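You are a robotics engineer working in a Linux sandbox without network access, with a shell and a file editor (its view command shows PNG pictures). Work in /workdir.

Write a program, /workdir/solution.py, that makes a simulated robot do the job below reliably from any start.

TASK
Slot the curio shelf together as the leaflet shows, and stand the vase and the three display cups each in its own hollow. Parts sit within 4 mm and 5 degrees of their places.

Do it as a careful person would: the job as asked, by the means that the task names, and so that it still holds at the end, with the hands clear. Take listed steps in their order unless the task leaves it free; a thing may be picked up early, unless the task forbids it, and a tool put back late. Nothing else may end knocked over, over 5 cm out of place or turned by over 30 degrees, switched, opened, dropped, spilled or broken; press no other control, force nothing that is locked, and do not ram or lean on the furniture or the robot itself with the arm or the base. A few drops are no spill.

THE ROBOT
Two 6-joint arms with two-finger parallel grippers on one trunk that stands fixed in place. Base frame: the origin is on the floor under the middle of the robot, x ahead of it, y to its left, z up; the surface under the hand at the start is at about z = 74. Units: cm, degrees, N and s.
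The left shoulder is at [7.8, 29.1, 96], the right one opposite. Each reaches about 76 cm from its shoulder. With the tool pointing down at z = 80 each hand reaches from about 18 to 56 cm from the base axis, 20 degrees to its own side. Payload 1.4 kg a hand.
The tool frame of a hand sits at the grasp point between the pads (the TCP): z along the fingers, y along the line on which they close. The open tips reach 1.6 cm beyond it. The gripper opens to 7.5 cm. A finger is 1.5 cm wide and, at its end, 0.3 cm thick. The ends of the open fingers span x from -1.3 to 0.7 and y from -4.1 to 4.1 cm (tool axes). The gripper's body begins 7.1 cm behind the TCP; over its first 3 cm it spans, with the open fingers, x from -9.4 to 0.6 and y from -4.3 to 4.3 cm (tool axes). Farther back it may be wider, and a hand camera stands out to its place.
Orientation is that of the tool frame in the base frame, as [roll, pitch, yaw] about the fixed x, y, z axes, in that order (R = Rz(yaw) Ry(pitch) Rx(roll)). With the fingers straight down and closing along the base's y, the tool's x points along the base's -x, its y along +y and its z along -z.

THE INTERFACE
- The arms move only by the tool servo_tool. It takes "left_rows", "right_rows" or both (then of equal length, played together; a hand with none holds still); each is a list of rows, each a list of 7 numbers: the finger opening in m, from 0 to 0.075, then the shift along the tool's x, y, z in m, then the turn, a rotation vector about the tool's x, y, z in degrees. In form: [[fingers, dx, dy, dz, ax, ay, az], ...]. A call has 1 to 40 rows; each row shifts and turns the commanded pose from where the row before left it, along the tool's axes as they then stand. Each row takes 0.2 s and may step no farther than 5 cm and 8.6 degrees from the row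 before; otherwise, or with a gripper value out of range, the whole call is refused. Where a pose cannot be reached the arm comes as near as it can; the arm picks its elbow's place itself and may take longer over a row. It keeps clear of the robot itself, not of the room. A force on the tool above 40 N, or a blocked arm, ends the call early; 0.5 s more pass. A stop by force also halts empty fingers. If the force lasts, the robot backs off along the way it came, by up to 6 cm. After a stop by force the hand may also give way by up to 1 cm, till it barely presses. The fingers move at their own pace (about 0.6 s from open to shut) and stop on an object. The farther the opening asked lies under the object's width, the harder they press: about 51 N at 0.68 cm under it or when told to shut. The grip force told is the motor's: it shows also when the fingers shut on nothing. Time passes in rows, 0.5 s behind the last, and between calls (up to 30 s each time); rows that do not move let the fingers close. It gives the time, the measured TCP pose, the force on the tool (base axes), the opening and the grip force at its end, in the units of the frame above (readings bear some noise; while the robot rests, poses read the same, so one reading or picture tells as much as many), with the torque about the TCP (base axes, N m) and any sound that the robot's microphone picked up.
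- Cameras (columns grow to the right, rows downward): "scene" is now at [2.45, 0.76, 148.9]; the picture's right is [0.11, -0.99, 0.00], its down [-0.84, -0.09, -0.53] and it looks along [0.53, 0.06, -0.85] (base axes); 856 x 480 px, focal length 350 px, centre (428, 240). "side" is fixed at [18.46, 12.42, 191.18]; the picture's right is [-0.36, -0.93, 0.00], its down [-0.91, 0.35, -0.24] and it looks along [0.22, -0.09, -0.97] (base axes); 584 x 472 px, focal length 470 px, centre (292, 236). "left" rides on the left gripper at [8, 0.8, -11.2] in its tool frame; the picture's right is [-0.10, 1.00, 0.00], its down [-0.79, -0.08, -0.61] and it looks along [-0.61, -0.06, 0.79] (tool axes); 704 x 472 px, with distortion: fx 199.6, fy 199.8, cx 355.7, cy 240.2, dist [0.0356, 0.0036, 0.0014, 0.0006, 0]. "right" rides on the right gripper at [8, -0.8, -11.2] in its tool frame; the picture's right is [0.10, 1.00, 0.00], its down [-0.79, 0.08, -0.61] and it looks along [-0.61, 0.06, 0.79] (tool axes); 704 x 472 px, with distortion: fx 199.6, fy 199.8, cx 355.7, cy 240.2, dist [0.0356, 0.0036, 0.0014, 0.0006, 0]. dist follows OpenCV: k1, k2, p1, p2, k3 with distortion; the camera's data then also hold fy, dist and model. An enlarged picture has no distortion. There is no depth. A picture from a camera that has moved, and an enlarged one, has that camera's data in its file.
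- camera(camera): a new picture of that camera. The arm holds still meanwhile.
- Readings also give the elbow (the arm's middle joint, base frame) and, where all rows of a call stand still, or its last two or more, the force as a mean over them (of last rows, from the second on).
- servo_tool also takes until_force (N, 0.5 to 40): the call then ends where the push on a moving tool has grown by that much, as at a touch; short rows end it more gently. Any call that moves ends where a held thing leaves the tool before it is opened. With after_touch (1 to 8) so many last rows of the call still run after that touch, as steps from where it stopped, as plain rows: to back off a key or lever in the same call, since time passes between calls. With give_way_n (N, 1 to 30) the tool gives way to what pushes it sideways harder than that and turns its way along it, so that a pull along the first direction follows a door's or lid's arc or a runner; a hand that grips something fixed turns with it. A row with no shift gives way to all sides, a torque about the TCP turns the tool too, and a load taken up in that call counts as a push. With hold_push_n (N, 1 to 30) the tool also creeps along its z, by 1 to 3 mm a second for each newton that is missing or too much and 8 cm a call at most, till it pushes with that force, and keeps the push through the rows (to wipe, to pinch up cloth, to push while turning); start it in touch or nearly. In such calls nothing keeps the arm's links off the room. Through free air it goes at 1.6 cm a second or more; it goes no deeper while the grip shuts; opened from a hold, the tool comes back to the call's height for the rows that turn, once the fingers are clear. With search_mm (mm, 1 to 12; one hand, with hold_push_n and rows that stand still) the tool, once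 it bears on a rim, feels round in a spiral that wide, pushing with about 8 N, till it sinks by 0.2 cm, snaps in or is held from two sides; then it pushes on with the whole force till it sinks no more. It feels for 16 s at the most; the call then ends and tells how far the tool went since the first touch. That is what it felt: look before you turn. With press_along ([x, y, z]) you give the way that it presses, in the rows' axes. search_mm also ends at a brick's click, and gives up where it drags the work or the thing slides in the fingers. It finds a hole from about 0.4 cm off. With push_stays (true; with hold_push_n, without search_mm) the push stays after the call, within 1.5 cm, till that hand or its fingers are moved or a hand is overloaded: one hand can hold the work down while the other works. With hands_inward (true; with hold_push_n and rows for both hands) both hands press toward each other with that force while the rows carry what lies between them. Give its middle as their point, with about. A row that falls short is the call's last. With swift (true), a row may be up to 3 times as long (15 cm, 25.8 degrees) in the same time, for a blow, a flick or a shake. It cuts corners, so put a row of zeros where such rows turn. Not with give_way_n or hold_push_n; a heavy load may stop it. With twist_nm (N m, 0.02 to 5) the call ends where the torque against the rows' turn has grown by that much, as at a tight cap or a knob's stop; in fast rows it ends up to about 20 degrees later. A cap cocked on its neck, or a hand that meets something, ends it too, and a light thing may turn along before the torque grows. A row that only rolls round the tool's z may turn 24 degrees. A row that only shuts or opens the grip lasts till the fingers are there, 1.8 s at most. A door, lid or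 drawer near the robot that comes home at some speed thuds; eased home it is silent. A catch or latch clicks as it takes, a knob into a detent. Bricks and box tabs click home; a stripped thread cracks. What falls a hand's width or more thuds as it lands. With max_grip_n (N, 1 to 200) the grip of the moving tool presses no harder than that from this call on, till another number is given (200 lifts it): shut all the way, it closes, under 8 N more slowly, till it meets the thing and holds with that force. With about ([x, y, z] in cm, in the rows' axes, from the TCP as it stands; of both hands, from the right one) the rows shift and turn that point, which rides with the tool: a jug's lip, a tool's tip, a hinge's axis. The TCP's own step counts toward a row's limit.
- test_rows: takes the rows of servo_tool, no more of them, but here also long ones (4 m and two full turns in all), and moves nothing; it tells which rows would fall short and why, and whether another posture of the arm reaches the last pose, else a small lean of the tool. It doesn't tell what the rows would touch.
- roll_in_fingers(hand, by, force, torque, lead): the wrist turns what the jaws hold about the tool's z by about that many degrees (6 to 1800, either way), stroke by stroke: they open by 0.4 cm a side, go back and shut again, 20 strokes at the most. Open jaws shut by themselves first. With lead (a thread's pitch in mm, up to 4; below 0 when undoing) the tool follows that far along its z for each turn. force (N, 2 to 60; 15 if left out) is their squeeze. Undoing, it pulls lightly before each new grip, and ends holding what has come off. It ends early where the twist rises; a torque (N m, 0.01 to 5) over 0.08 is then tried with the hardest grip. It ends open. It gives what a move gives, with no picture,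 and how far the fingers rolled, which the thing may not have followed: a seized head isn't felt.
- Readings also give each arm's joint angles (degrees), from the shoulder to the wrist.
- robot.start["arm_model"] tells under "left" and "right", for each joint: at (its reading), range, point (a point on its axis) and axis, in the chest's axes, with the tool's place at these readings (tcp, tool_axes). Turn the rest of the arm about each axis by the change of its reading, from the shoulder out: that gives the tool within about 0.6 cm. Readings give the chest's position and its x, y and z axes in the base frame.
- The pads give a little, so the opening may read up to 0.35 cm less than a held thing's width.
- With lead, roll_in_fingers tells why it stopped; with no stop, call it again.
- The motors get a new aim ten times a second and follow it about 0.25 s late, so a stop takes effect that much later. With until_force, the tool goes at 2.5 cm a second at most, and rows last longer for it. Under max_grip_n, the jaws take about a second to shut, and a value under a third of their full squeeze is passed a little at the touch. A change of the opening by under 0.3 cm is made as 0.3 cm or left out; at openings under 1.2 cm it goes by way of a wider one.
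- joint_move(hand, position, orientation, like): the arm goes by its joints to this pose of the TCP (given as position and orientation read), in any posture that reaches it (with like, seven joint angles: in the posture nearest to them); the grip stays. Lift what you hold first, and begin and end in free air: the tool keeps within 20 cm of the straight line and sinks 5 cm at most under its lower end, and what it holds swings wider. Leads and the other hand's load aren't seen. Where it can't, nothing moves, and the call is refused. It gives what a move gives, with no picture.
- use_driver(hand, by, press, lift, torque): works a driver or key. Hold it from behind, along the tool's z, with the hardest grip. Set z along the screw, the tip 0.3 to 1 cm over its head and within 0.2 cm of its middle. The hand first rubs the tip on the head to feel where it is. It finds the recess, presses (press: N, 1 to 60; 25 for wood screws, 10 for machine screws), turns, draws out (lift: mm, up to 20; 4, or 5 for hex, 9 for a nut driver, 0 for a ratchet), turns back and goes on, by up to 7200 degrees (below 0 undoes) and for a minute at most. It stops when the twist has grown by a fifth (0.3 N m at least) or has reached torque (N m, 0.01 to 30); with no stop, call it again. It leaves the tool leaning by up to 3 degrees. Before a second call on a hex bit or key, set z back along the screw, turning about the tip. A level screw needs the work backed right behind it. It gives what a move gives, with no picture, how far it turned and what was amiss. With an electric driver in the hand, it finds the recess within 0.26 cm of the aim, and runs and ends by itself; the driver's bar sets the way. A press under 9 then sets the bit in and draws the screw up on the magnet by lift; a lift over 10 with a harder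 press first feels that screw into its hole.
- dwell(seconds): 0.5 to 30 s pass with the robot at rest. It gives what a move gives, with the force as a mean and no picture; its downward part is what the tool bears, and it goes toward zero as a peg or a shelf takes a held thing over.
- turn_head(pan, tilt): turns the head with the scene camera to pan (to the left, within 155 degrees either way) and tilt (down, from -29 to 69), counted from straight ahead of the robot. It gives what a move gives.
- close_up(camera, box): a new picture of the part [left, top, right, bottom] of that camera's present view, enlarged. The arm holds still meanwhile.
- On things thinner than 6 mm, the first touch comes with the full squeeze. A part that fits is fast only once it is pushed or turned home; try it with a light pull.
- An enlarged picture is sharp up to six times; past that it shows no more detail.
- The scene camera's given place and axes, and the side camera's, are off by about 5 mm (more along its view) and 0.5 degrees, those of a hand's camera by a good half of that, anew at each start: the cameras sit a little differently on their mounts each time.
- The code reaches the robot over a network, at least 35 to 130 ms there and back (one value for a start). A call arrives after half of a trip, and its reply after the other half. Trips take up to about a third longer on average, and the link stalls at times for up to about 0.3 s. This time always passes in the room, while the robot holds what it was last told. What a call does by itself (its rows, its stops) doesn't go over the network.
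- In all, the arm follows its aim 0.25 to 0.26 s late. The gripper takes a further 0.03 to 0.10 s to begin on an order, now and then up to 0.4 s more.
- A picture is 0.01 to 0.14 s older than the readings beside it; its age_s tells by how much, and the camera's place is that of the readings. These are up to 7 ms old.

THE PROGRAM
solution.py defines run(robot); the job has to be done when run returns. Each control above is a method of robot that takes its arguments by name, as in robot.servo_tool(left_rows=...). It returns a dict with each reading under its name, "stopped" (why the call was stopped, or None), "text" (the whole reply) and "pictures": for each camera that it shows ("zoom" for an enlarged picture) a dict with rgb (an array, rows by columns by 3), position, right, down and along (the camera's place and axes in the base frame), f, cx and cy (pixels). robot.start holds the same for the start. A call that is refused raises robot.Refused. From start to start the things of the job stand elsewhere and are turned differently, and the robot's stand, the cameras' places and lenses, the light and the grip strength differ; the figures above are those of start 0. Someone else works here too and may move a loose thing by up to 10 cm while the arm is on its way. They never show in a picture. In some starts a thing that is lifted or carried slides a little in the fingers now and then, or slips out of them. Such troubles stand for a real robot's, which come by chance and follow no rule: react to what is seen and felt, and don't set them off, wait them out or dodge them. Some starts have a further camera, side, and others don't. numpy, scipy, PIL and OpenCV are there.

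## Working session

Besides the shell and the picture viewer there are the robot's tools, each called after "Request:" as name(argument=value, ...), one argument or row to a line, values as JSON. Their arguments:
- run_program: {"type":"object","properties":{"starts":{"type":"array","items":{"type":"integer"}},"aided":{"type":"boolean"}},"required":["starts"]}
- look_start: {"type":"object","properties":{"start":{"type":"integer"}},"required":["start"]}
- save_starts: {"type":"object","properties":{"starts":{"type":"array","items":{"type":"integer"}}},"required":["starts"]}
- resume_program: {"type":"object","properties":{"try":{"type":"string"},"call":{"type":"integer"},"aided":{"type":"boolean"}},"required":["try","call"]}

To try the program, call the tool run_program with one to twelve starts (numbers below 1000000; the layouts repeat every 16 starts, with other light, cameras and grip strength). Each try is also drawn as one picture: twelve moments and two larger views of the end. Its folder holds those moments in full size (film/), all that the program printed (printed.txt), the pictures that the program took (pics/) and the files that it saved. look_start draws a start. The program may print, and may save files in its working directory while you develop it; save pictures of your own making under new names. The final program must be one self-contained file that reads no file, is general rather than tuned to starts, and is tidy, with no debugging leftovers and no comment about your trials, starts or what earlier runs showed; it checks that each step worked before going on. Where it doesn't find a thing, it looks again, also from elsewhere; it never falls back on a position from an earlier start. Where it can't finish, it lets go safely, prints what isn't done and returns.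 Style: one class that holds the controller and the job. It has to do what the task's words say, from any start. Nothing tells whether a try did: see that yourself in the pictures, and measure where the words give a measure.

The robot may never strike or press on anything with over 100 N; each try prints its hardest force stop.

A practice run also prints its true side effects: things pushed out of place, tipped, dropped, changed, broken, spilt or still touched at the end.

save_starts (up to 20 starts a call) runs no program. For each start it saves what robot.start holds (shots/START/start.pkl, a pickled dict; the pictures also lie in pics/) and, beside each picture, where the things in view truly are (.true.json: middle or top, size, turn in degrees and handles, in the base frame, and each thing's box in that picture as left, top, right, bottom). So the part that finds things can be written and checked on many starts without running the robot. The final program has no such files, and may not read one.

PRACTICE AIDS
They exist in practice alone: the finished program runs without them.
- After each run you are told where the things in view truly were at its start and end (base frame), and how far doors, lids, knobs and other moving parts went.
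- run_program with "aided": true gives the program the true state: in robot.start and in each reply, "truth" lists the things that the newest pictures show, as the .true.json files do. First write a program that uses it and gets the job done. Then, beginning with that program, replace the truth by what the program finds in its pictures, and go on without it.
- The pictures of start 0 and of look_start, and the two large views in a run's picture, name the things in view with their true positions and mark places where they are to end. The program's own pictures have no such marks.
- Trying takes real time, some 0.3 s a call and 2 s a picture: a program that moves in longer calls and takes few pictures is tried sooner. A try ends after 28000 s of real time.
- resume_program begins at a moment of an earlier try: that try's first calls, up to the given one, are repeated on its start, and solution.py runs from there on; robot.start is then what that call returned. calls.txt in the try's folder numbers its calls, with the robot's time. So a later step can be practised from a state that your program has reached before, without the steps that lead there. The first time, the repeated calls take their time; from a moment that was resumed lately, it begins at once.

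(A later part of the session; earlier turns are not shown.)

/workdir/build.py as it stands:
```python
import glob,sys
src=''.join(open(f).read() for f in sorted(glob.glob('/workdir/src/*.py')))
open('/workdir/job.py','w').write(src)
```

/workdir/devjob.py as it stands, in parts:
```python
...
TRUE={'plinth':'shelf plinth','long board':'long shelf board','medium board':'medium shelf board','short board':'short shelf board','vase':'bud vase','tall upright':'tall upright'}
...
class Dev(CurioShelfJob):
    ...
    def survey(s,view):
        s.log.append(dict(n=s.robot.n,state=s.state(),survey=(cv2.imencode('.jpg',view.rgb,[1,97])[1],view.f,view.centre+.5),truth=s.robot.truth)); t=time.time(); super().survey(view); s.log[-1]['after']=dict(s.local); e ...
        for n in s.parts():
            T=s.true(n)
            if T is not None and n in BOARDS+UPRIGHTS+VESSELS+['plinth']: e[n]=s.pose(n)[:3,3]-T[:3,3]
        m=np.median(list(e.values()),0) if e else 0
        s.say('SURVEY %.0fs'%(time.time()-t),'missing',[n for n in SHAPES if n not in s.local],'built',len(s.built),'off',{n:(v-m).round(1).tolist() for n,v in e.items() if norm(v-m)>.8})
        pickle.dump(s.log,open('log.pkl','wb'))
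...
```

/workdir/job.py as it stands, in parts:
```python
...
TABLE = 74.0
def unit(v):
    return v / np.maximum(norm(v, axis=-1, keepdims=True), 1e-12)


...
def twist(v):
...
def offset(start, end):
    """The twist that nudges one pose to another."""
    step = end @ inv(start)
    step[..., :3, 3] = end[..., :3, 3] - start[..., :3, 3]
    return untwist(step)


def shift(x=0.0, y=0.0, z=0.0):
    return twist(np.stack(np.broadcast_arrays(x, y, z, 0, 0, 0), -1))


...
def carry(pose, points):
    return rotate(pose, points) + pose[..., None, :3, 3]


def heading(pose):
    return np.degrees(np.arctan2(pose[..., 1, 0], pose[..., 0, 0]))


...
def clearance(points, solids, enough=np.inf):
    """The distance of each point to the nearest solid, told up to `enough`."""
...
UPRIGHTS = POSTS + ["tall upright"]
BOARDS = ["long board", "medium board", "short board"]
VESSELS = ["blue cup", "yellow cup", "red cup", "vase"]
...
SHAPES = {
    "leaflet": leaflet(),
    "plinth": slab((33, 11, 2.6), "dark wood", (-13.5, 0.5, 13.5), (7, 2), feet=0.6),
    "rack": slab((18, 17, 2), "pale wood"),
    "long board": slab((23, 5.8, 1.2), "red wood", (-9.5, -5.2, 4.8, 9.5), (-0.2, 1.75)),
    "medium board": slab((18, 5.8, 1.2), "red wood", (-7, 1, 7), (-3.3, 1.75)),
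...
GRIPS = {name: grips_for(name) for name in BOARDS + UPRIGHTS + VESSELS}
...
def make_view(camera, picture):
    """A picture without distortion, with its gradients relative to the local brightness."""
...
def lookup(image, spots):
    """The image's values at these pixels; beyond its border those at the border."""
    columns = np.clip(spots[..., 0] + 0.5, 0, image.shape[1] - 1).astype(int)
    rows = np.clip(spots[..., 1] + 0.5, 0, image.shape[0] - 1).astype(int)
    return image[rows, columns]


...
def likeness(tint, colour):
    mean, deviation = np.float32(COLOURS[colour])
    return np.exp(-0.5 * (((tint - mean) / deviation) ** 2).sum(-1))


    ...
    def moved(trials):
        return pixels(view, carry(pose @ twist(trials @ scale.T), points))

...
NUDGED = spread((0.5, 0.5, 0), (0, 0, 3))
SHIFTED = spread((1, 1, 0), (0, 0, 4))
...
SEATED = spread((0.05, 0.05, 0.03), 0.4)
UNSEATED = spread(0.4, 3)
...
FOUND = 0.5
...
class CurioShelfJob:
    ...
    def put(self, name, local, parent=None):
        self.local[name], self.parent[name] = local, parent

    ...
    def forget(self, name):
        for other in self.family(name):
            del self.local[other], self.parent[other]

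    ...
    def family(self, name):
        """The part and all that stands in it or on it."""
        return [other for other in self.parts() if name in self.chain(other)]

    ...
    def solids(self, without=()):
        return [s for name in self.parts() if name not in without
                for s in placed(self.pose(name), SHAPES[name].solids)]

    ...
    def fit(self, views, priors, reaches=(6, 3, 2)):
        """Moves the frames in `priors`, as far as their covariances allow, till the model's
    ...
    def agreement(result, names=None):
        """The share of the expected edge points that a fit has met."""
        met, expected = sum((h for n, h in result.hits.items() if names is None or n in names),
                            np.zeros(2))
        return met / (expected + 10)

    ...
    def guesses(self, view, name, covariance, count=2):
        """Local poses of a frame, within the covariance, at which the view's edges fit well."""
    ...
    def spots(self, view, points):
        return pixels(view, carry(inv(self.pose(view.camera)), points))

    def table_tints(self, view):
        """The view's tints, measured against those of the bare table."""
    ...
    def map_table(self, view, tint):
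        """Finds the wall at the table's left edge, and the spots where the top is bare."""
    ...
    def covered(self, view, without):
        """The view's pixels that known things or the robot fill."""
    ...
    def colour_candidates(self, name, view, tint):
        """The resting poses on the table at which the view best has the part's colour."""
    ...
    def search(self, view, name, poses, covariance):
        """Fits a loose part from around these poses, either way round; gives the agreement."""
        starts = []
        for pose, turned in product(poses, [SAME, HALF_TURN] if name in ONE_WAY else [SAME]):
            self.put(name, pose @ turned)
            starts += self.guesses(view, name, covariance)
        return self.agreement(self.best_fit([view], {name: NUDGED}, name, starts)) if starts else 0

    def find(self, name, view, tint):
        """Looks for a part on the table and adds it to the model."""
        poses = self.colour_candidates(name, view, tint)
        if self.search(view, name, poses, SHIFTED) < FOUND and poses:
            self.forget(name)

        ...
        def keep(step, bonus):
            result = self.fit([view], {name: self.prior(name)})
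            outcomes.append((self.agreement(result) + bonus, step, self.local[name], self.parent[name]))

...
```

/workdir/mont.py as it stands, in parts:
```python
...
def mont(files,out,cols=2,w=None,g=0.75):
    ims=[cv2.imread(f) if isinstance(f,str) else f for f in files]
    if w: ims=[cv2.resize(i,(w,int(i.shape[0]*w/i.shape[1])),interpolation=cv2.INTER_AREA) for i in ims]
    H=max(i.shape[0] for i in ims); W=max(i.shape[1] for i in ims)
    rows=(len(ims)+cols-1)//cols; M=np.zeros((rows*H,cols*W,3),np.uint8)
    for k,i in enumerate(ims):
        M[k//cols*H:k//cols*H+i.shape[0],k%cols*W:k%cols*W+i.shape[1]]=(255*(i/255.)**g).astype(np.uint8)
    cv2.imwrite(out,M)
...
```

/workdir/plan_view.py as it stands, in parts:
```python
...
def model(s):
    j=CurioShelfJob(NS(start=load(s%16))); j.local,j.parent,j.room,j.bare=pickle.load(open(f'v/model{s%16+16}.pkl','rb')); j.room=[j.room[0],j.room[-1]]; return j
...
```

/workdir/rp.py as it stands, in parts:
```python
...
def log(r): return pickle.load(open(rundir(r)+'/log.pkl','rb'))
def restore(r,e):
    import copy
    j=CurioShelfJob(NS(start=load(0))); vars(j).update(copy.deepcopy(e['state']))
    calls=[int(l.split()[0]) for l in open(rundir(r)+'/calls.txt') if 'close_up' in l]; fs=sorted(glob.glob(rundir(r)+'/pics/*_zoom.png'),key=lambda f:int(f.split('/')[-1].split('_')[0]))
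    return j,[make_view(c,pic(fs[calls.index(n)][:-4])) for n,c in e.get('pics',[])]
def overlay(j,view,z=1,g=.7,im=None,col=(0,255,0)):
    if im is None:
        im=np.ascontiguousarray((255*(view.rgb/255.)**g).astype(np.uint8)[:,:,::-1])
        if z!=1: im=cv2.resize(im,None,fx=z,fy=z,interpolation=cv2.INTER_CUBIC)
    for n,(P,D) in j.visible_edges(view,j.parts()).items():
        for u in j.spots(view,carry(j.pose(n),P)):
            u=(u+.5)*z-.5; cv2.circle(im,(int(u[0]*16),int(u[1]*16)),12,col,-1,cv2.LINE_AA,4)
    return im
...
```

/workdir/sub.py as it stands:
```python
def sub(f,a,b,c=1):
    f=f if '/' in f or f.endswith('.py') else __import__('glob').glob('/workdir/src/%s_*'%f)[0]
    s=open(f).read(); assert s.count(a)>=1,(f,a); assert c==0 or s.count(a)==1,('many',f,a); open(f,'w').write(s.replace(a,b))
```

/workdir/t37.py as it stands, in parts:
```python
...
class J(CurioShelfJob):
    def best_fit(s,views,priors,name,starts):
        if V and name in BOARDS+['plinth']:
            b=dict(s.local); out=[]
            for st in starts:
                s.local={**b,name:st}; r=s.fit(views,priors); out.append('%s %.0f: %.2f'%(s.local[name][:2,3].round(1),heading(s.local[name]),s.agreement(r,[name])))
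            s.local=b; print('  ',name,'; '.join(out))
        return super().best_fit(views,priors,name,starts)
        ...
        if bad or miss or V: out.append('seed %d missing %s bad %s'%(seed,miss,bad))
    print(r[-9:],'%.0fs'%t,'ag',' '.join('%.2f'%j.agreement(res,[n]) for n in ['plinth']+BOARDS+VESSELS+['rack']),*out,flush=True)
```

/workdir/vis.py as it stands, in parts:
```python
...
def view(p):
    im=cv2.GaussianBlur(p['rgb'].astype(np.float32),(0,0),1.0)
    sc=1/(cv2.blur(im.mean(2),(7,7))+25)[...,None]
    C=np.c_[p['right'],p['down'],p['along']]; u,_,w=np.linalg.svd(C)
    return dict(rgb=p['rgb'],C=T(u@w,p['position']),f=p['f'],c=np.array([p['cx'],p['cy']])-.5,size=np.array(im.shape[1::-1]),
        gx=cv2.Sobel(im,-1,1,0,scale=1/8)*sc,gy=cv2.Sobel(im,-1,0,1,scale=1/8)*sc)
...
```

```bash
cd /workdir; cat > ed9.py <<'EOF'
from sub import sub
sub('e','''    def find(self, name, view, tint):
        """Looks for a part on the table and adds it to the model."""
        poses = self.colour_candidates(name, view, tint)
        if self.search(view, name, poses, SHIFTED) < FOUND and poses:
''','''    def find(self, name, view, tint, least):
        """Looks for a part on the table and adds it to the model if it agrees that well."""
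        poses = self.colour_candidates(name, view, tint)
        if self.search(view, name, poses, SHIFTED) < least and poses:
''')
sub('e','''        """Adds to the model whatever it lacks and the view shows."""
        for name in ["leaflet", "plinth"] + BOARDS + ["rack"] + VESSELS + UPRIGHTS:
            if name in self.local:
''','''        """Adds to the model whatever it lacks and the view shows. One board can pass for
        another, so those that are clearly seen claim their places first."""
        for name in BOARDS:
            if name not in self.local and name not in self.strays:
                self.find(name, view, tint, CLEARLY_FOUND)
        for name in ["leaflet", "plinth"] + BOARDS + ["rack"] + VESSELS + UPRIGHTS:
            if name in self.local:
''')
sub('e','self.find(name, view, tint)\n','self.find(name, view, tint, FOUND)\n')
sub('e','FOUND = 0.5\n','FOUND, CLEARLY_FOUND = 0.5, 0.72\n')
sub('e','''            for _ in range(3):
                if len(scores)''','''            for _ in range(5 if name in BOARDS else 3):
                if len(scores)''')
sub('e','score > 0.6 * max','score > 0.5 * max')
EOF
python ed9.py; python build.py; (OMP_NUM_THREADS=1 python t37.py 025 024 > v/o1.txt &  OMP_NUM_THREADS=1 python t37.py 023 022 021 > v/o2.txt; wait); cat v/o1.txt v/o2.txt
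```

```text
_start101 10s ag 0.95 0.90 0.90 0.88 0.82 0.82 0.83 0.84 0.82
5_start96 10s ag 0.92 0.92 0.92 0.87 0.76 0.76 0.82 0.74 0.69
5_start97 9s ag 0.92 0.91 0.92 0.88 0.86 0.84 0.80 0.81 0.83
5_start99 11s ag 0.89 0.92 0.93 0.86 0.82 0.82 0.82 0.00 0.79 seed 0 missing ['vase'] bad []
4_start64 11s ag 0.90 0.93 0.91 0.91 0.84 0.76 0.83 0.73 0.71
4_start67 15s ag 0.88 0.52 0.94 0.79 0.78 0.82 0.81 0.77 0.79 seed 0 missing [] bad [('short board', [11.3, 13.7, 0.0], 176), ('long board', [-11.3, -13.6, 0.0], -175)]
4_start71 10s ag 0.92 0.86 0.91 0.80 0.83 0.85 0.82 0.84 0.83
4_start74 9s ag 0.93 0.92 0.93 0.86 0.84 0.76 0.79 0.79 0.81
4_start80 10s ag 0.93 0.92 0.91 0.89 0.83 0.77 0.85 0.79 0.71
4_start81 9s ag 0.92 0.94 0.93 0.82 0.86 0.85 0.73 0.80 0.80
4_start82 12s ag 0.92 0.93 0.93 0.91 0.86 0.75 0.78 0.85 0.83
4_start83 10s ag 0.92 0.93 0.94 0.90 0.82 0.83 0.86 0.79 0.81
4_start84 14s ag 0.94 0.92 0.92 0.82 0.86 0.80 0.81 0.67 0.70
4_start85 11s ag 0.92 0.92 0.93 0.88 0.84 0.82 0.84 0.84 0.83
4_start86 10s ag 0.92 0.91 0.92 0.85 0.85 0.84 0.74 0.81 0.73
4_start88 10s ag 0.88 0.91 0.92 0.91 0.85 0.82 0.82 0.85 0.83
3_start64 10s ag 0.91 0.92 0.91 0.89 0.85 0.77 0.85 0.73 0.70
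3_start66 10s ag 0.94 0.92 0.93 0.90 0.82 0.76 0.78 0.82 0.81
3_start67 13s ag 0.88 0.92 0.93 0.84 0.80 0.82 0.82 0.77 0.75
3_start68 12s ag 0.94 0.91 0.90 0.87 0.88 0.84 0.81 0.71 0.69
3_start69 9s ag 0.92 0.91 0.92 0.88 0.75 0.85 0.80 0.84 0.83
3_start70 9s ag 0.93 0.92 0.92 0.88 0.81 0.85 0.73 0.82 0.78
3_start76 11s ag 0.94 0.92 0.87 0.89 0.81 0.85 0.77 0.84 0.82
3_start79 11s ag 0.91 0.89 0.93 0.83 0.77 0.81 0.87 0.75 0.68
2_start49 11s ag 0.91 0.92 0.92 0.88 0.85 0.81 0.69 0.80 0.80
2_start52 11s ag 0.94 0.92 0.88 0.83 0.84 0.79 0.82 0.65 0.67
2_start56 12s ag 0.88 0.93 0.93 0.92 0.86 0.83 0.79 0.88 0.84
2_start57 10s ag 0.92 0.90 0.91 0.89 0.78 0.72 0.77 0.85 0.82
2_start59 12s ag 0.93 0.88 0.93 0.91 0.79 0.87 0.80 0.79 0.80
2_start60 12s ag 0.94 0.92 0.89 0.87 0.85 0.86 0.84 0.87 0.78
2_start61 11s ag 0.92 0.91 0.89 0.89 0.71 0.76 0.73 0.74 0.72
2_start62 11s ag 0.96 0.86 0.93 0.88 0.84 0.82 0.80 0.79 0.82
1_start32 9s ag 0.90 0.91 0.90 0.83 0.77 0.76 0.83 0.74 0.70
1_start33 10s ag 0.92 0.93 0.93 0.89 0.87 0.84 0.81 0.82 0.78
1_start36 9s ag 0.95 0.90 0.91 0.83 0.86 0.79 0.83 0.70 0.67
1_start39 9s ag 0.92 0.91 0.91 0.85 0.85 0.85 0.82 0.82 0.85
1_start41 9s ag 0.92 0.91 0.90 0.89 0.82 0.69 0.78 0.83 0.86
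1_start43 9s ag 0.91 0.85 0.92 0.90 0.81 0.86 0.78 0.75 0.83
1_start44 11s ag 0.92 0.89 0.81 0.90 0.80 0.85 0.81 0.85 0.63
1_start46 10s ag 0.96 0.90 0.93 0.89 0.85 0.83 0.83 0.86 0.86
```

```bash
cd /workdir; OMP_NUM_THREADS=1 python t37.py -v 024_start67 | head -4 | cut -c1-400; cat > t38.py <<'EOF'
from rp import *
r,name=sys.argv[1:3]; e=[e for e in log(r) if 'survey' in e][0]
j,_=restore(r,e); jp,fo,c=e['survey']; v=make_view('scene',dict(rgb=cv2.imdecode(jp,1),f=fo,cx=c[0],cy=c[1])); t=j.table_tints(v); j.map_table(v,t)
j.local.update({n:e['after'][n] for n in sys.argv[3:]}); j.parent.update(dict.fromkeys(sys.argv[3:]))
print([(p[:3,3].round(1).tolist(),round(heading(p))) for p in j.colour_candidates(name,v,t)],e['after'][name][:3,3])
print(lookup(t,j.spots(v,carry(e['after'][name],SHAPES[name].inside))).round(2).T)
like=likeness(t,SHAPES[name].colour); cv2.imwrite('v/a.png',cv2.resize(np.vstack([v.rgb[:,:,::-1],np.dstack([np.uint8(255*like)]*3)]),None,fx=.55,fy=.55,interpolation=cv2.INTER_AREA))
EOF
python t38.py 025_start99 vase leaflet; cp v/a.png v/b.png; python t38.py 024_start67 "long board"; python -c "
import cv2,numpy as np
a,b=cv2.imread('v/b.png'),cv2.imread('v/a.png'); h=min(len(a),len(b)); cv2.imwrite('v/a.png',np.hstack([a[:h],b[:h]]))"
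```

```text
   long board [36.2  6.5] 80: 0.64; [36.2  6.1] -100: 0.67; [36.2  6.5] 80: 0.66; [36.2  6.1] -100: 0.71; [35.4  1.8] 80: 0.42; [35.2  0.5] 80: 0.35; [35.4  1.6] -100: 0.44; [35.2  0.4] -100: 0.34; [25.4 16.4] 83: 0.44; [25.4 16.4] -97: 0.45; [25.4 17. ] -97: 0.42; [26.1 21.9] 83: 0.43; [26.  21.6] -97: 0.51
   medium board [35.8  3.9] 80: 0.55; [35.8  3.8] -100: 0.55; [35.6  3. ] -100: 0.58; [25.7 18.9] 83: 0.57; [25.7 19.2] 83: 0.55; [25.7 18.9] -97: 0.75; [36.8  9.7] 80: 0.47; [36.6  8.4] -100: 0.57; [36.8  9.7] 80: 0.48; [36.6  8.4] -100: 0.57; [36.8  9.8] -100: 0.38; [25.7 18.9] 83: 0.57; [25.7 18.9] -97: 0.71
   short board [35.4  1.8] 80: 0.51; [36.9 10.4] 80: 0.51; [36.2  6.3] 80: 0.76; [35.4  1.8] 80: 0.50; [36.9 10.4] 80: 0.51
   plinth [51.9  3.3] 92: 0.49; [51.9  3.3] -88: 0.53; [51.9  3.3] 92: 0.49; [51.8  5.7] 92: 0.31; [51.9  3.3] -88: 0.54; [51.9  3.3] 92: 0.49; [51.9  2. ] 93: 0.40; [51.9  3.3] -88: 0.54; [51.9  2.9] -88: 0.47
[([71.0, 39.0, 78.8], 0), ([73.0, 41.0, 78.8], 0), ([68.0, 38.0, 78.8], 0), ([74.0, 41.0, 76.5], -150), ([72.0, 39.0, 76.5], 30), ([77.0, 42.0, 76.5], -150)] [71.33 39.07 78.8 ]
[[-0.02 -0.03 -0.03 -0.02 -0.03 -0.01 -0.03 -0.03 -0.03 -0.03 -0.01 -0.02 -0.03 -0.02 -0.03 -0.03 -0.03 -0.03 -0.03 -0.03]
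 [ 0.06  0.09  0.09  0.07  0.09  0.04  0.08  0.1   0.07  0.09  0.04  0.06  0.09  0.07  0.08  0.07  0.1   0.09  0.08  0.09]
 [-0.01  0.15  0.06 -0.02 -0.27 -0.21  0.07  0.16 -0.01 -0.05 -0.35 -0.13  0.03 -0.09 -0.14 -0.08  0.17  0.05 -0.04 -0.29]]
[([36.0, 5.0, 74.6], 80), ([37.0, 9.0, 74.6], 80), ([35.0, -1.0, 74.6], 80), ([25.0, 16.0, 74.6], 80), ([26.0, 22.0, 74.6], 80)] [36.09  6.   74.6 ]
[[ 0.39  0.4   0.47  0.41  0.46  0.45  0.42  0.48  0.39  0.44  0.39  0.44  0.43  0.43  0.41  0.37  0.45  0.41  0.45  0.46  0.44  0.46  0.42  0.45  0.45  0.42  0.04  0.01]
 [-0.24 -0.22 -0.36 -0.28 -0.33 -0.32 -0.3  -0.37 -0.27 -0.31 -0.27 -0.33 -0.35 -0.33 -0.27 -0.2  -0.32 -0.29 -0.34 -0.31 -0.32 -0.37 -0.3  -0.34 -0.33 -0.29 -0.02  0.01]
 [-0.93 -0.92 -0.95 -0.87 -0.85 -0.82 -0.76 -0.82 -0.67 -0.7  -0.63 -0.64 -0.78 -0.67 -0.93 -0.98 -0.92 -0.96 -0.81 -0.85 -0.72 -0.86 -0.65 -0.8  -0.64 -0.78 -0.83 -0.55]]
```

View /workdir/v/a.png

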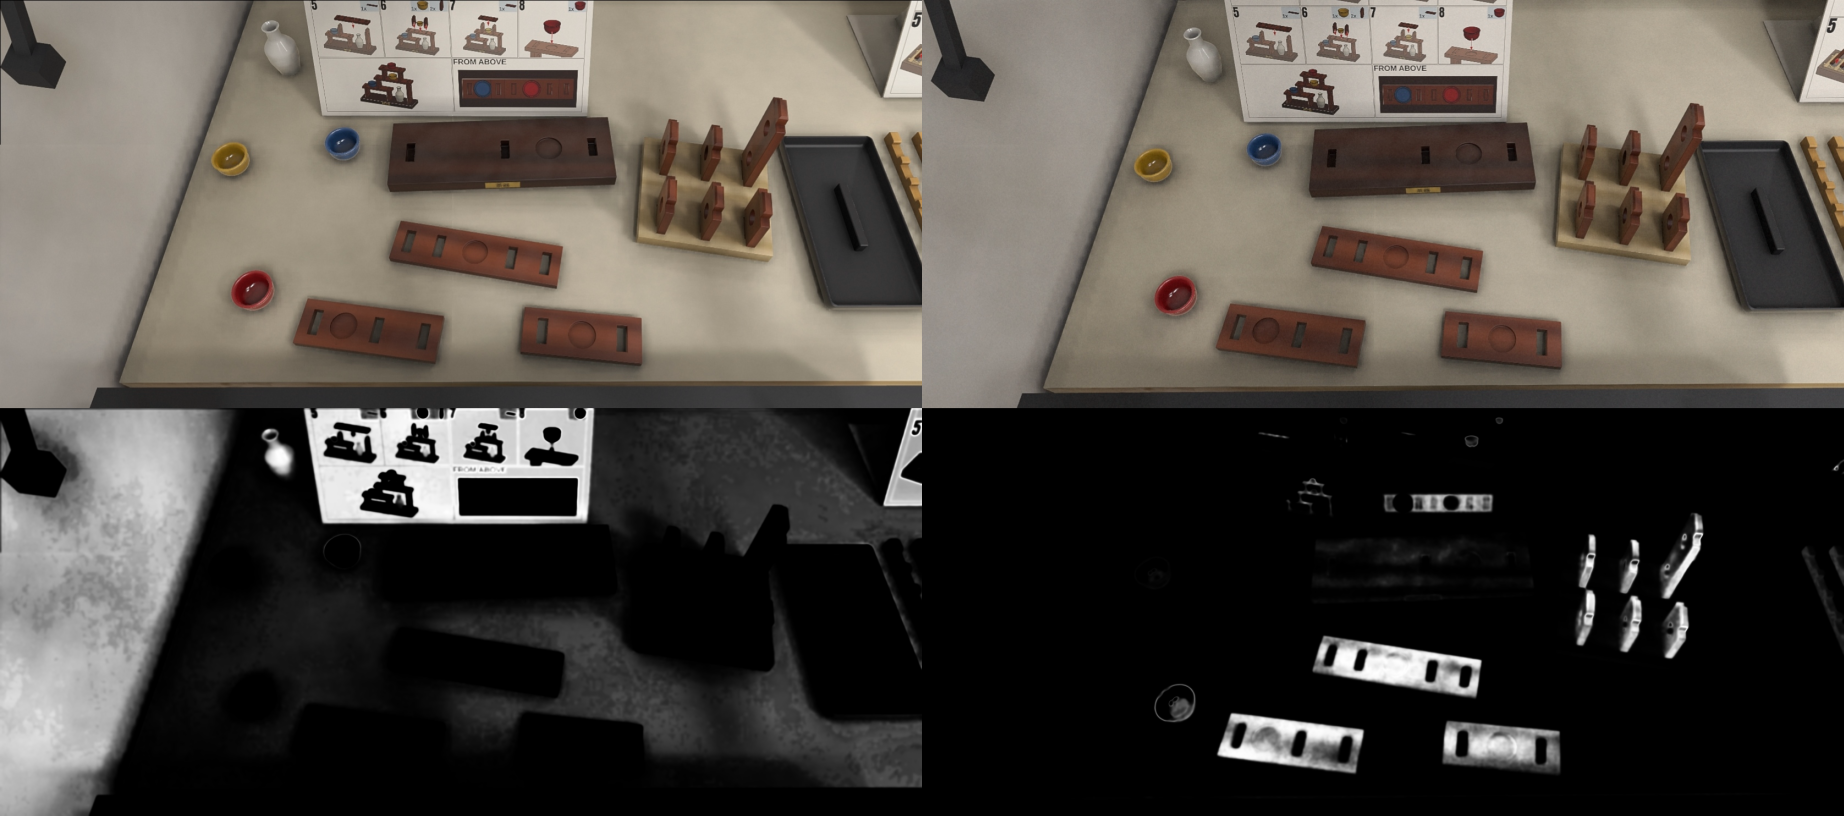

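```bash
cd /workdir; cat > ed10.py <<'EOF'
from sub import sub
sub('e','''        """Fits a loose part from around these poses, either way round; gives the agreement."""
        starts = []
''','''        """Fits a loose part from around these poses, either way round; gives the agreement.
        The plinth is found first, and so it also places the head's camera."""
        starts, priors = [], {name: NUDGED}
        if name == "plinth" and view.camera == "scene":
            priors["scene"] = self.scene_doubt
''')
sub('e','''        return self.agreement(self.best_fit([view], {name: NUDGED}, name, starts)) if starts else 0
''','''        return self.agreement(self.best_fit([view], priors, name, starts), self.family(name)) if starts else 0
''')
sub('e','''        for name in BOARDS:
            if name not in self.local and name not in self.strays:
                self.find(name, view, tint, CLEARLY_FOUND)
        for name in ["leaflet", "plinth"] + BOARDS + ["rack"] + VESSELS + UPRIGHTS:
            if name in self.local:
''','''        for name, least in SEARCH_ORDER:
            if name in self.local:
''')
sub('e','self.find(name, view, tint, FOUND)\n','self.find(name, view, tint, least)\n')
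sub('e','''        """Adds to the model whatever it lacks and the view shows. One board can pass for
        another, so those that are clearly seen claim their places first."""
''','''        """Adds to the model whatever it lacks and the view shows."""
''')
sub('e','FOUND, CLEARLY_FOUND = 0.5, 0.72\n','''FOUND = 0.5
# One board can pass for another, so those that are clearly seen claim their places first.
SEARCH_ORDER = ([("leaflet", FOUND), ("plinth", FOUND)] + list(product(BOARDS, [0.7]))
                + list(product(BOARDS + ["rack"] + VESSELS + UPRIGHTS, [FOUND])))
''')
sub('t37.py',"    def best_fit(","""    def find(s,name,view,tint,least):
        a=s.search(view,name,s.colour_candidates(name,view,tint),SHIFTED); s.first.setdefault(name,a)
        if a<least and name in s.local: s.forget(name)
    def best_fit(""")
sub('t37.py',"j.rng=","j.first={}; j.rng=")
sub('t37.py',"""' '.join('%.2f'%j.agreement(res,[n]) for n in ['plinth']+BOARDS+VESSELS+['rack'])""","""' '.join('%.0f'%(100*a) for a in j.first.values())""")
EOF
python ed10.py; python build.py; (OMP_NUM_THREADS=1 python t37.py 025 024 > v/o1.txt &  OMP_NUM_THREADS=1 python t37.py 023 022 021 > v/o2.txt; wait); cat v/o1.txt v/o2.txt
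```

```text
_start101 11s ag 74 95 90 90 89 82 82 82 86
5_start96 11s ag 88 93 91 92 88 78 78 81 73
5_start97 11s ag 88 93 91 92 89 84 84 79 82
5_start99 11s ag 69 89 92 94 86 79 81 82 73
4_start64 10s ag 84 91 93 91 88 83 78 84 74
4_start67 10s ag 88 88 93 94 87 78 81 82 77
4_start71 10s ag 78 91 86 93 81 83 87 70 86
4_start74 11s ag 76 92 91 92 87 84 71 79 81
4_start80 10s ag 89 92 92 91 90 83 77 86 77
4_start81 9s ag 88 91 93 93 82 84 84 76 81
4_start82 10s ag 86 92 92 91 91 86 75 76 83
4_start83 10s ag 69 92 93 94 90 84 80 85 79
4_start84 10s ag 88 94 93 91 83 85 80 85 67
4_start85 10s ag 81 93 93 91 89 83 82 82 87
4_start86 12s ag 89 93 92 92 86 83 84 74 81
4_start88 11s ag 86 87 91 91 92 85 82 84 83
3_start64 10s ag 83 90 91 91 87 85 79 82 74
3_start66 11s ag 76 93 93 92 90 83 78 79 82
3_start67 11s ag 89 87 91 93 86 82 83 83 77
3_start68 10s ag 81 93 92 91 86 87 83 83 73
3_start69 10s ag 78 92 90 91 88 75 85 77 85
3_start70 10s ag 82 92 92 92 89 83 85 78 82
3_start76 12s ag 87 94 91 89 26 83 85 83 83
3_start79 10s ag 81 92 89 92 82 76 82 87 75
2_start49 10s ag 81 92 92 91 88 84 82 70 84
2_start52 9s ag 86 94 93 88 84 86 79 82 64
2_start56 10s ag 85 87 93 93 92 85 82 80 87
2_start57 10s ag 84 92 90 90 88 79 72 74 86
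2_start59 11s ag 80 93 87 93 91 79 87 84 79
2_start60 12s ag 90 94 93 89 32 85 86 86 86
2_start61 12s ag 81 92 91 89 89 74 76 72 76
2_start62 10s ag 84 95 83 93 89 83 82 82 81
1_start32 9s ag 89 90 91 89 83 76 78 83 75
1_start33 10s ag 87 92 93 93 88 88 84 80 81
1_start36 10s ag 88 94 89 90 84 86 80 83 68
1_start39 10s ag 87 92 91 92 85 85 86 82 84
1_start41 11s ag 82 91 91 90 89 84 71 78 84
1_start43 9s ag 84 91 85 93 90 83 87 78 75
1_start44 12s ag 86 92 89 82 18 81 85 84 86
1_start46 10s ag 85 96 91 93 90 84 83 85 86
```

```bash
cd /workdir; cat > ed11.py <<'EOF'
from sub import sub
sub('c','''def edge_search(view, pose''','''def evolve(trials, score, rng):
    """Improves the best of these trials by ever smaller random steps; the best comes first."""
    trials = trials[np.argsort(-score(trials, 0))[:24]]
    for age in range(7):
        brood = trials[:, None] + 0.4 * 0.68 ** age * rng.normal(size=(len(trials), 800 // len(trials), 6))
        brood[:, 0] = trials
        scores = score(brood, age)
        best = np.argsort(-scores.max(1))[:max(4, int(0.7 * len(trials)))]
        trials = brood[best, scores.argmax(1)[best]]
    return trials


def edge_search(view, pose''')
sub('c','''    def score(trials, tolerance):
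        u, v = np.moveaxis(np.clip(moved(trials) + 0.5, 0, view.size - 1).astype(int), -1, 0)
''','''    def score(trials, age):
        u, v = np.moveaxis(np.clip(moved(trials) + 0.5, 0, view.size - 1).astype(int), -1, 0)
        tolerance = max(1.5, first_tolerance * 0.75 ** age)
''')
sub('c','''    trials = np.vstack([np.zeros(6), rng.normal(size=(2000, 6))])
    tolerance = max(2.0, np.median(norm(moved(trials[:50]) - spots, axis=-1)) / 4)
    trials = trials[np.argsort(-score(trials, tolerance))[:24]]
    for step in 0.4 * 0.68 ** np.arange(7):
        brood = trials[:, None] + step * rng.normal(size=(len(trials), 800 // len(trials), 6))
        brood[:, 0] = trials
        scores = score(brood, tolerance)
        best = np.argsort(-scores.max(1))[:max(4, int(0.7 * len(trials)))]
        trials, tolerance = brood[best, scores.argmax(1)[best]], max(1.5, 0.75 * tolerance)
''','''    trials = np.vstack([np.zeros(6), rng.normal(size=(2000, 6))])
    first_tolerance = max(2.0, np.median(norm(moved(trials[:50]) - spots, axis=-1)) / 4)
    trials = evolve(trials, score, rng)
''')
sub('e','''    def search(self, view, name, poses''','''    def grounded(self, name, poses):
        """These poses of a part, raised or lowered till it touches the table, rack or plinth."""
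        points = carry(poses, SHAPES[name].cloud)
        raised = clearance(points * [1, 1, 0] + (TABLE + 1) * Z, self.solids(GRIPS), 1) < 0
        return shift(z=(TABLE + 2.2 * raised - points[..., 2]).max(-1)) @ poses

    def tumbled_candidates(self, name, view, tint, last):
        """Poses near the last one, however turned, at which a part fills a patch of its colour."""
        shape, scale = SHAPES[name], np.repeat([3, 0.8], 3)
        gain = np.minimum(3 * likeness(tint, shape.colour), 1) - 0.5
        gain[self.covered(view, [name, "rack", "plinth"])] = 0
        points = self.rng.uniform(-shape.half, shape.half, (80, 3))
        points = points[clearance(points, shape.solids) < 0]
        ray = unit((last - self.pose(view.camera))[:3, 3])

        def score(trials, _):
            poses = self.grounded(name, twist(trials * scale))
            area = np.abs(ray @ poses[..., :3, :3]) @ (1 / shape.half)
            return area * lookup(gain, self.spots(view, carry(poses, points))).mean(-1)

        trials = self.rng.normal(np.r_[last[:3, 3], 0, 0, 0], np.repeat([7, 2], 3), (20000, 6))
        return list(self.grounded(name, twist(evolve(trials / scale, score, self.rng) * scale)))

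    def search(self, view, name, poses''')
sub('e','''        self.strays[name] = last
        self.put(name, last)
        self.best_fit([view], {name: UNSEATED}, name, [last] + self.guesses(view, name, 5 * UNSEATED, 4))
        if all(norm(offset(self.pose(base) @ pose, self.pose(name))[:3]) > 0.45 for _, base, pose in seats):
            keep(None, -0.05)
''','''        self.strays[name], starts = last, []
        for pose in [last] + self.tumbled_candidates(name, view, tint, last):
            self.put(name, pose)
            starts += [pose] + self.guesses(view, name, 3 * UNSEATED)
        self.best_fit([view], {name: UNSEATED}, name, starts)
        if all(norm(offset(self.pose(base) @ pose, self.pose(name))[:3]) > 0.45 for _, base, pose in seats):
            keep(None, -0.05)
''')
EOF
python ed11.py; python build.py; cat > t39.py <<'EOF'
"""replay surveys with strays: python t39.py RUN:n .. -> v/a.png"""
from rp import *
import time
from devjob import TRUE
ims=[]
class V(CurioShelfJob):
    def find_stray(s,name,view,tint):
        t=time.time(); super().find_stray(name,view,tint)
        if name in s.local:
            c=[t for t in s.truth if t['name']==TRUE.get(name,'display cup' if 'cup' in name else name[:13])]; k=min(c,key=lambda t:norm(t['centre']-s.pose(name)[:3,3]))
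            print('  ',name,s.parent[name],'ag %.2f'%s.agreement(s.fit([view],{name:SEATED})),'err',s.pose(name)[:3,3]-k['centre'],'z axis',s.pose(name)[:3,2],'x axis',s.pose(name)[:3,0],'%.0fs'%(time.time()-t)); s.c=s.pose(name)[:3,3]
        else: print('  ',name,'NOT FOUND'); s.c=s.strays[name][:3,3]
for a in sys.argv[1:]:
    r,n=a.split(':'); e=[e for e in log(r) if 'survey' in e and e['n']==int(n)][0]; print(a)
    j,_=restore(r,e); j.__class__=V; j.truth=e['truth']; jp,fo,c=e['survey']; v=make_view('scene',dict(rgb=cv2.imdecode(jp,1),f=fo,cx=c[0],cy=c[1])); j.survey(v)
    c=j.spots(v,j.c[None])[0]*1.5; ims.append(cv2.getRectSubPix(overlay(j,v,z=1.5),(440,440),(round(c[0]),round(c[1]))))
mont(ims,'v/a.png',cols=3,g=1)
EOF
python t39.py 025_start96:143 025_start97:139 025_start101:169 025_start99:228 025_start99:25 025_start101:80
```

```text
025_start96:143
   tall upright None ag 0.74 err [0.26 0.55 0.75] z axis [-0.98 -0.11  0.19] x axis [-0.11  0.99  0.  ] 2s
025_start97:139
   tall upright None ag 0.68 err [-0.22  0.16  0.33] z axis [-0.98  0.04  0.18] x axis [-0.04 -1.   -0.  ] 2s
025_start101:169
   tall upright None ag 0.79 err [-0.72 -0.23  0.2 ] z axis [-0.95  0.28  0.16] x axis [-0.28 -0.96  0.  ] 2s
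025_start99:228
   short upright 1 NOT FOUND
   tall upright NOT FOUND
   short upright 1 None ag 0.75 err [0.08 0.35 1.2 ] z axis [-0.12 -0.77  0.63] x axis [0.11 0.62 0.78] 1s
   tall upright NOT FOUND
025_start99:25
   short upright 3 None ag 0.70 err [0.33 0.26 0.57] z axis [-0.05 -0.79  0.61] x axis [0.16 0.59 0.79] 2s
   short upright 5 NOT FOUND
   short upright 5 NOT FOUND
025_start101:80
   short upright 2 None ag 0.78 err [-1.24 -0.01  0.91] z axis [-0.28  0.05 -0.96] x axis [ 0.22  0.97 -0.01] 1s
```

View /workdir/v/a.png

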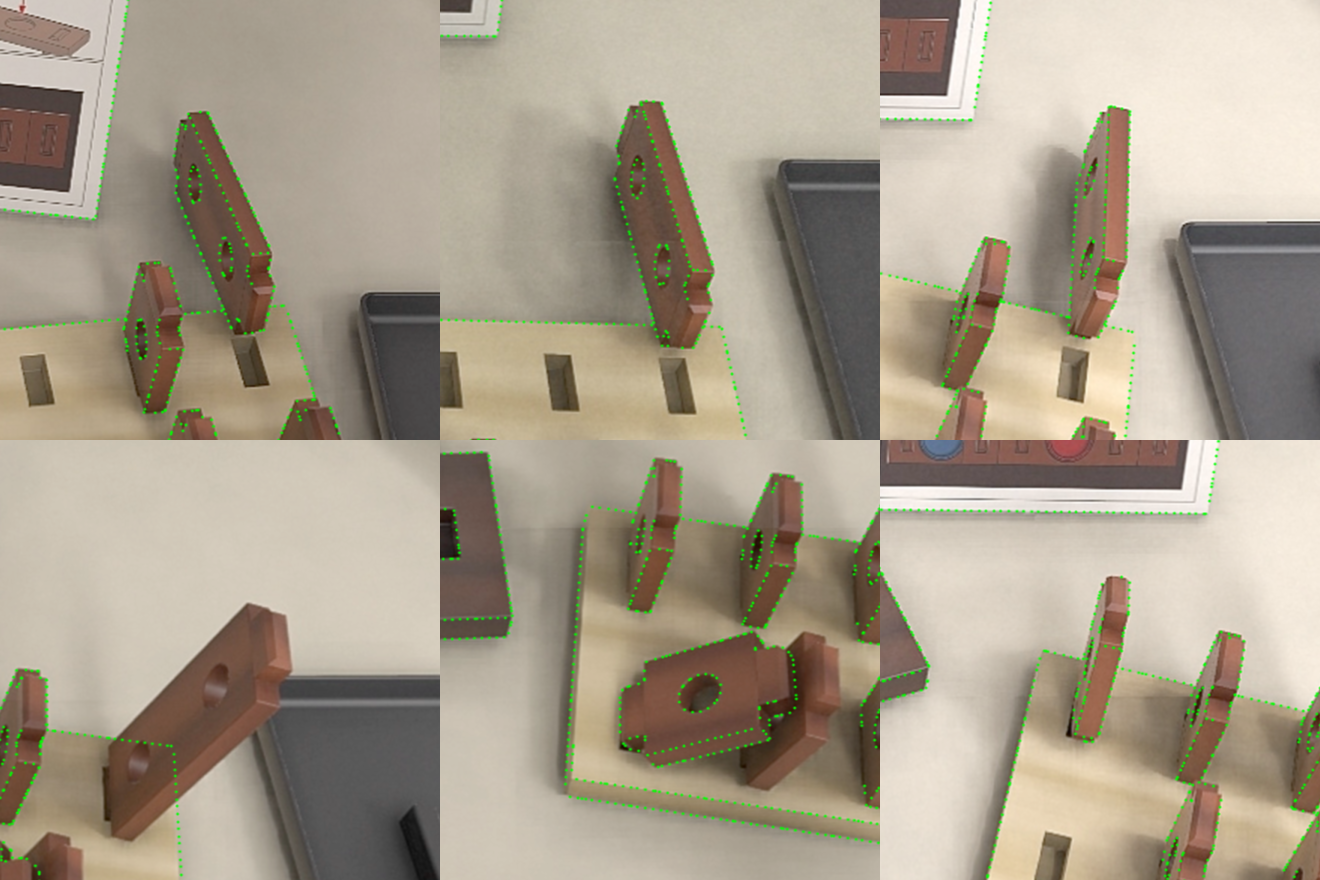

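```bash
cd /workdir; cat > t40.py <<'EOF'
from rp import *
ims=[]
class V(CurioShelfJob):
    def tumbled_candidates(s,name,view,tint,last):
        c=super().tumbled_candidates(name,view,tint,last); print(name,'last',last[:3,3],[(p[:3,3].round(1).tolist(),p[:3,2].round(1).tolist()) for p in c])
        g=np.minimum(3*likeness(tint,SHAPES[name].colour),1); g[s.covered(view,[name,'rack','plinth'])]=.5
        u=s.spots(view,last[None,:3,3])[0]; ims.append(cv2.getRectSubPix(np.dstack([np.uint8(255*g)]*3),(300,300),(round(u[0]),round(u[1])))); return c
    def fit(s,views,priors,*a):
        r=super().fit(views,priors,*a)
        if len(priors)==1 and list(priors)[0] in UPRIGHTS: print('%.2f'%s.agreement(r),end=' ')
        return r
for a in sys.argv[1:]:
    r,n=a.split(':'); e=[e for e in log(r) if 'survey' in e and e['n']==int(n)][0]; print(a,[(t['name'][:5],t['centre'],t['size']) for t in e['truth'] if 'upright' in t['name'] and t['centre'][1]<-15])
    j,_=restore(r,e); j.__class__=V; jp,fo,c=e['survey']; v=make_view('scene',dict(rgb=cv2.imdecode(jp,1),f=fo,cx=c[0],cy=c[1])); j.survey(v)
mont(ims,'v/a.png',cols=4,g=1)
EOF
python t40.py 025_start99:228 025_start99:25
```

```text
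025_start99:228 [('short', [39.1, -20.0, 78.5], [1.2, 5.8, 8.8]), ('short', [38.6, -23.8, 79.1], [1.2, 5.8, 8.8]), ('short', [48.2, -24.6, 79.0], [1.2, 5.8, 8.8]), ('tall ', [47.0, -32.1, 82.6], [1.2, 5.8, 16.0])]
0.56 0.60 0.13 0.10 0.09 0.18 0.02 0.08 0.16 0.09 0.25 0.24 short upright 1 last [ 38.54 -28.87  78.94] [([39.3, -21.0, 80.1], [0.1, 0.9, -0.5]), ([40.8, -21.1, 77.2], [0.0, -1.0, 0.1]), ([39.1, -20.5, 79.5], [0.5, 0.9, 0.2]), ([39.9, -21.4, 78.4], [0.4, 0.8, -0.3])]
0.11 0.28 0.20 0.13 0.28 0.23 0.25 0.11 0.15 0.10 0.26 0.14 0.28 0.04 0.09 0.08 0.03 0.07 0.01 0.05 0.18 0.12 0.12 0.05 0.05 0.19 tall upright last [ 48.25 -32.02  87.56] [([50.5, -34.4, 79.0], [0.7, -0.8, 0.0]), ([50.5, -34.3, 79.1], [0.7, -0.7, 0.0]), ([51.3, -34.7, 79.1], [-0.7, 0.7, -0.0]), ([51.1, -34.8, 79.4], [-0.7, 0.7, -0.1])]
0.12 0.32 0.29 0.28 0.34 0.28 0.28 0.32 0.16 0.34 0.36 0.20 0.28 0.36 0.13 0.10 0.08 0.19 0.02 0.08 0.15 0.11 0.12 0.22 0.20 0.23 short upright 1 last [ 38.54 -28.87  78.94] [([39.3, -19.5, 79.3], [0.1, 0.8, -0.6]), ([39.2, -19.7, 79.7], [-0.3, -0.7, 0.6]), ([39.0, -20.6, 79.8], [0.3, 0.8, -0.4]), ([39.6, -19.5, 78.8], [0.5, 0.7, -0.5])]
0.11 0.17 0.29 0.71 0.73 0.30 0.74 0.16 0.24 0.18 0.27 0.75 0.04 0.09 0.08 0.03 0.05 0.01 0.06 0.17 0.12 0.10 0.23 0.23 tall upright last [ 48.25 -32.02  87.56] [([49.6, -34.1, 79.2], [-0.7, 0.7, -0.1]), ([51.7, -34.5, 77.9], [-0.7, 0.7, 0.1]), ([50.4, -34.4, 80.2], [0.6, -0.7, 0.2]), ([51.8, -35.0, 78.2], [0.6, -0.8, -0.1])]
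0.12 0.35 0.31 0.18 0.27 0.28 0.17 0.19 0.22 0.17 0.29 0.22 0.15 0.21 0.17 0.31 025_start99:25 [('short', [41.2, -22.7, 78.6], [1.2, 5.8, 8.8]), ('short', [40.2, -26.5, 79.1], [1.2, 5.8, 8.8]), ('short', [39.3, -31.6, 79.0], [1.2, 5.8, 8.8]), ('short', [50.8, -21.4, 79.0], [1.2, 5.8, 8.8]), ('short', [49.8, -27.3, 79.0], [1.2, 5.8, 8.8]), ('tall ', [48.8, -33.2, 82.6], [1.2, 5.8, 16.0])]
0.06 0.12 0.15 0.06 0.12 0.15 short upright 3 last [ 40.93 -25.5   79.  ] [([41.6, -22.3, 79.1], [-0.1, 0.8, -0.6]), ([41.4, -22.4, 79.4], [-0.1, -0.8, 0.6]), ([41.9, -22.6, 78.2], [-0.4, 0.9, -0.3]), ([41.6, -22.4, 80.1], [0.4, -0.6, 0.7])]
0.20 0.46 0.29 0.66 0.66 0.68 0.17 0.22 0.14 0.17 0.69 0.06 0.12 0.17 0.06 0.18 0.00 0.08 short upright 5 last [ 41.79 -19.55  82.57] [([40.2, -26.7, 80.3], [0.4, 0.2, 0.9]), ([41.1, -27.5, 79.0], [0.9, -0.4, -0.0]), ([40.0, -27.0, 79.6], [-0.8, 0.6, 0.2]), ([39.7, -26.9, 80.0], [-0.7, 0.6, 0.3])]
0.11 0.26 0.13 0.19 0.30 0.29 0.12 0.19 0.18 0.24 0.19 0.14 0.31 0.32 0.06 0.12 0.17 0.06 0.14 0.08 short upright 5 last [ 41.79 -19.55  82.57] [([40.3, -27.2, 80.5], [0.2, 0.3, 0.9]), ([40.5, -27.2, 80.3], [-0.6, 0.6, 0.6]), ([40.5, -27.0, 80.1], [0.5, -0.6, -0.6]), ([41.6, -25.7, 78.1], [0.7, -0.7, 0.1])]
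0.11 0.36 0.33 0.11 0.17 0.24 0.11 0.28 0.31 0.12 0.35 0.19 0.25 0.37 
```

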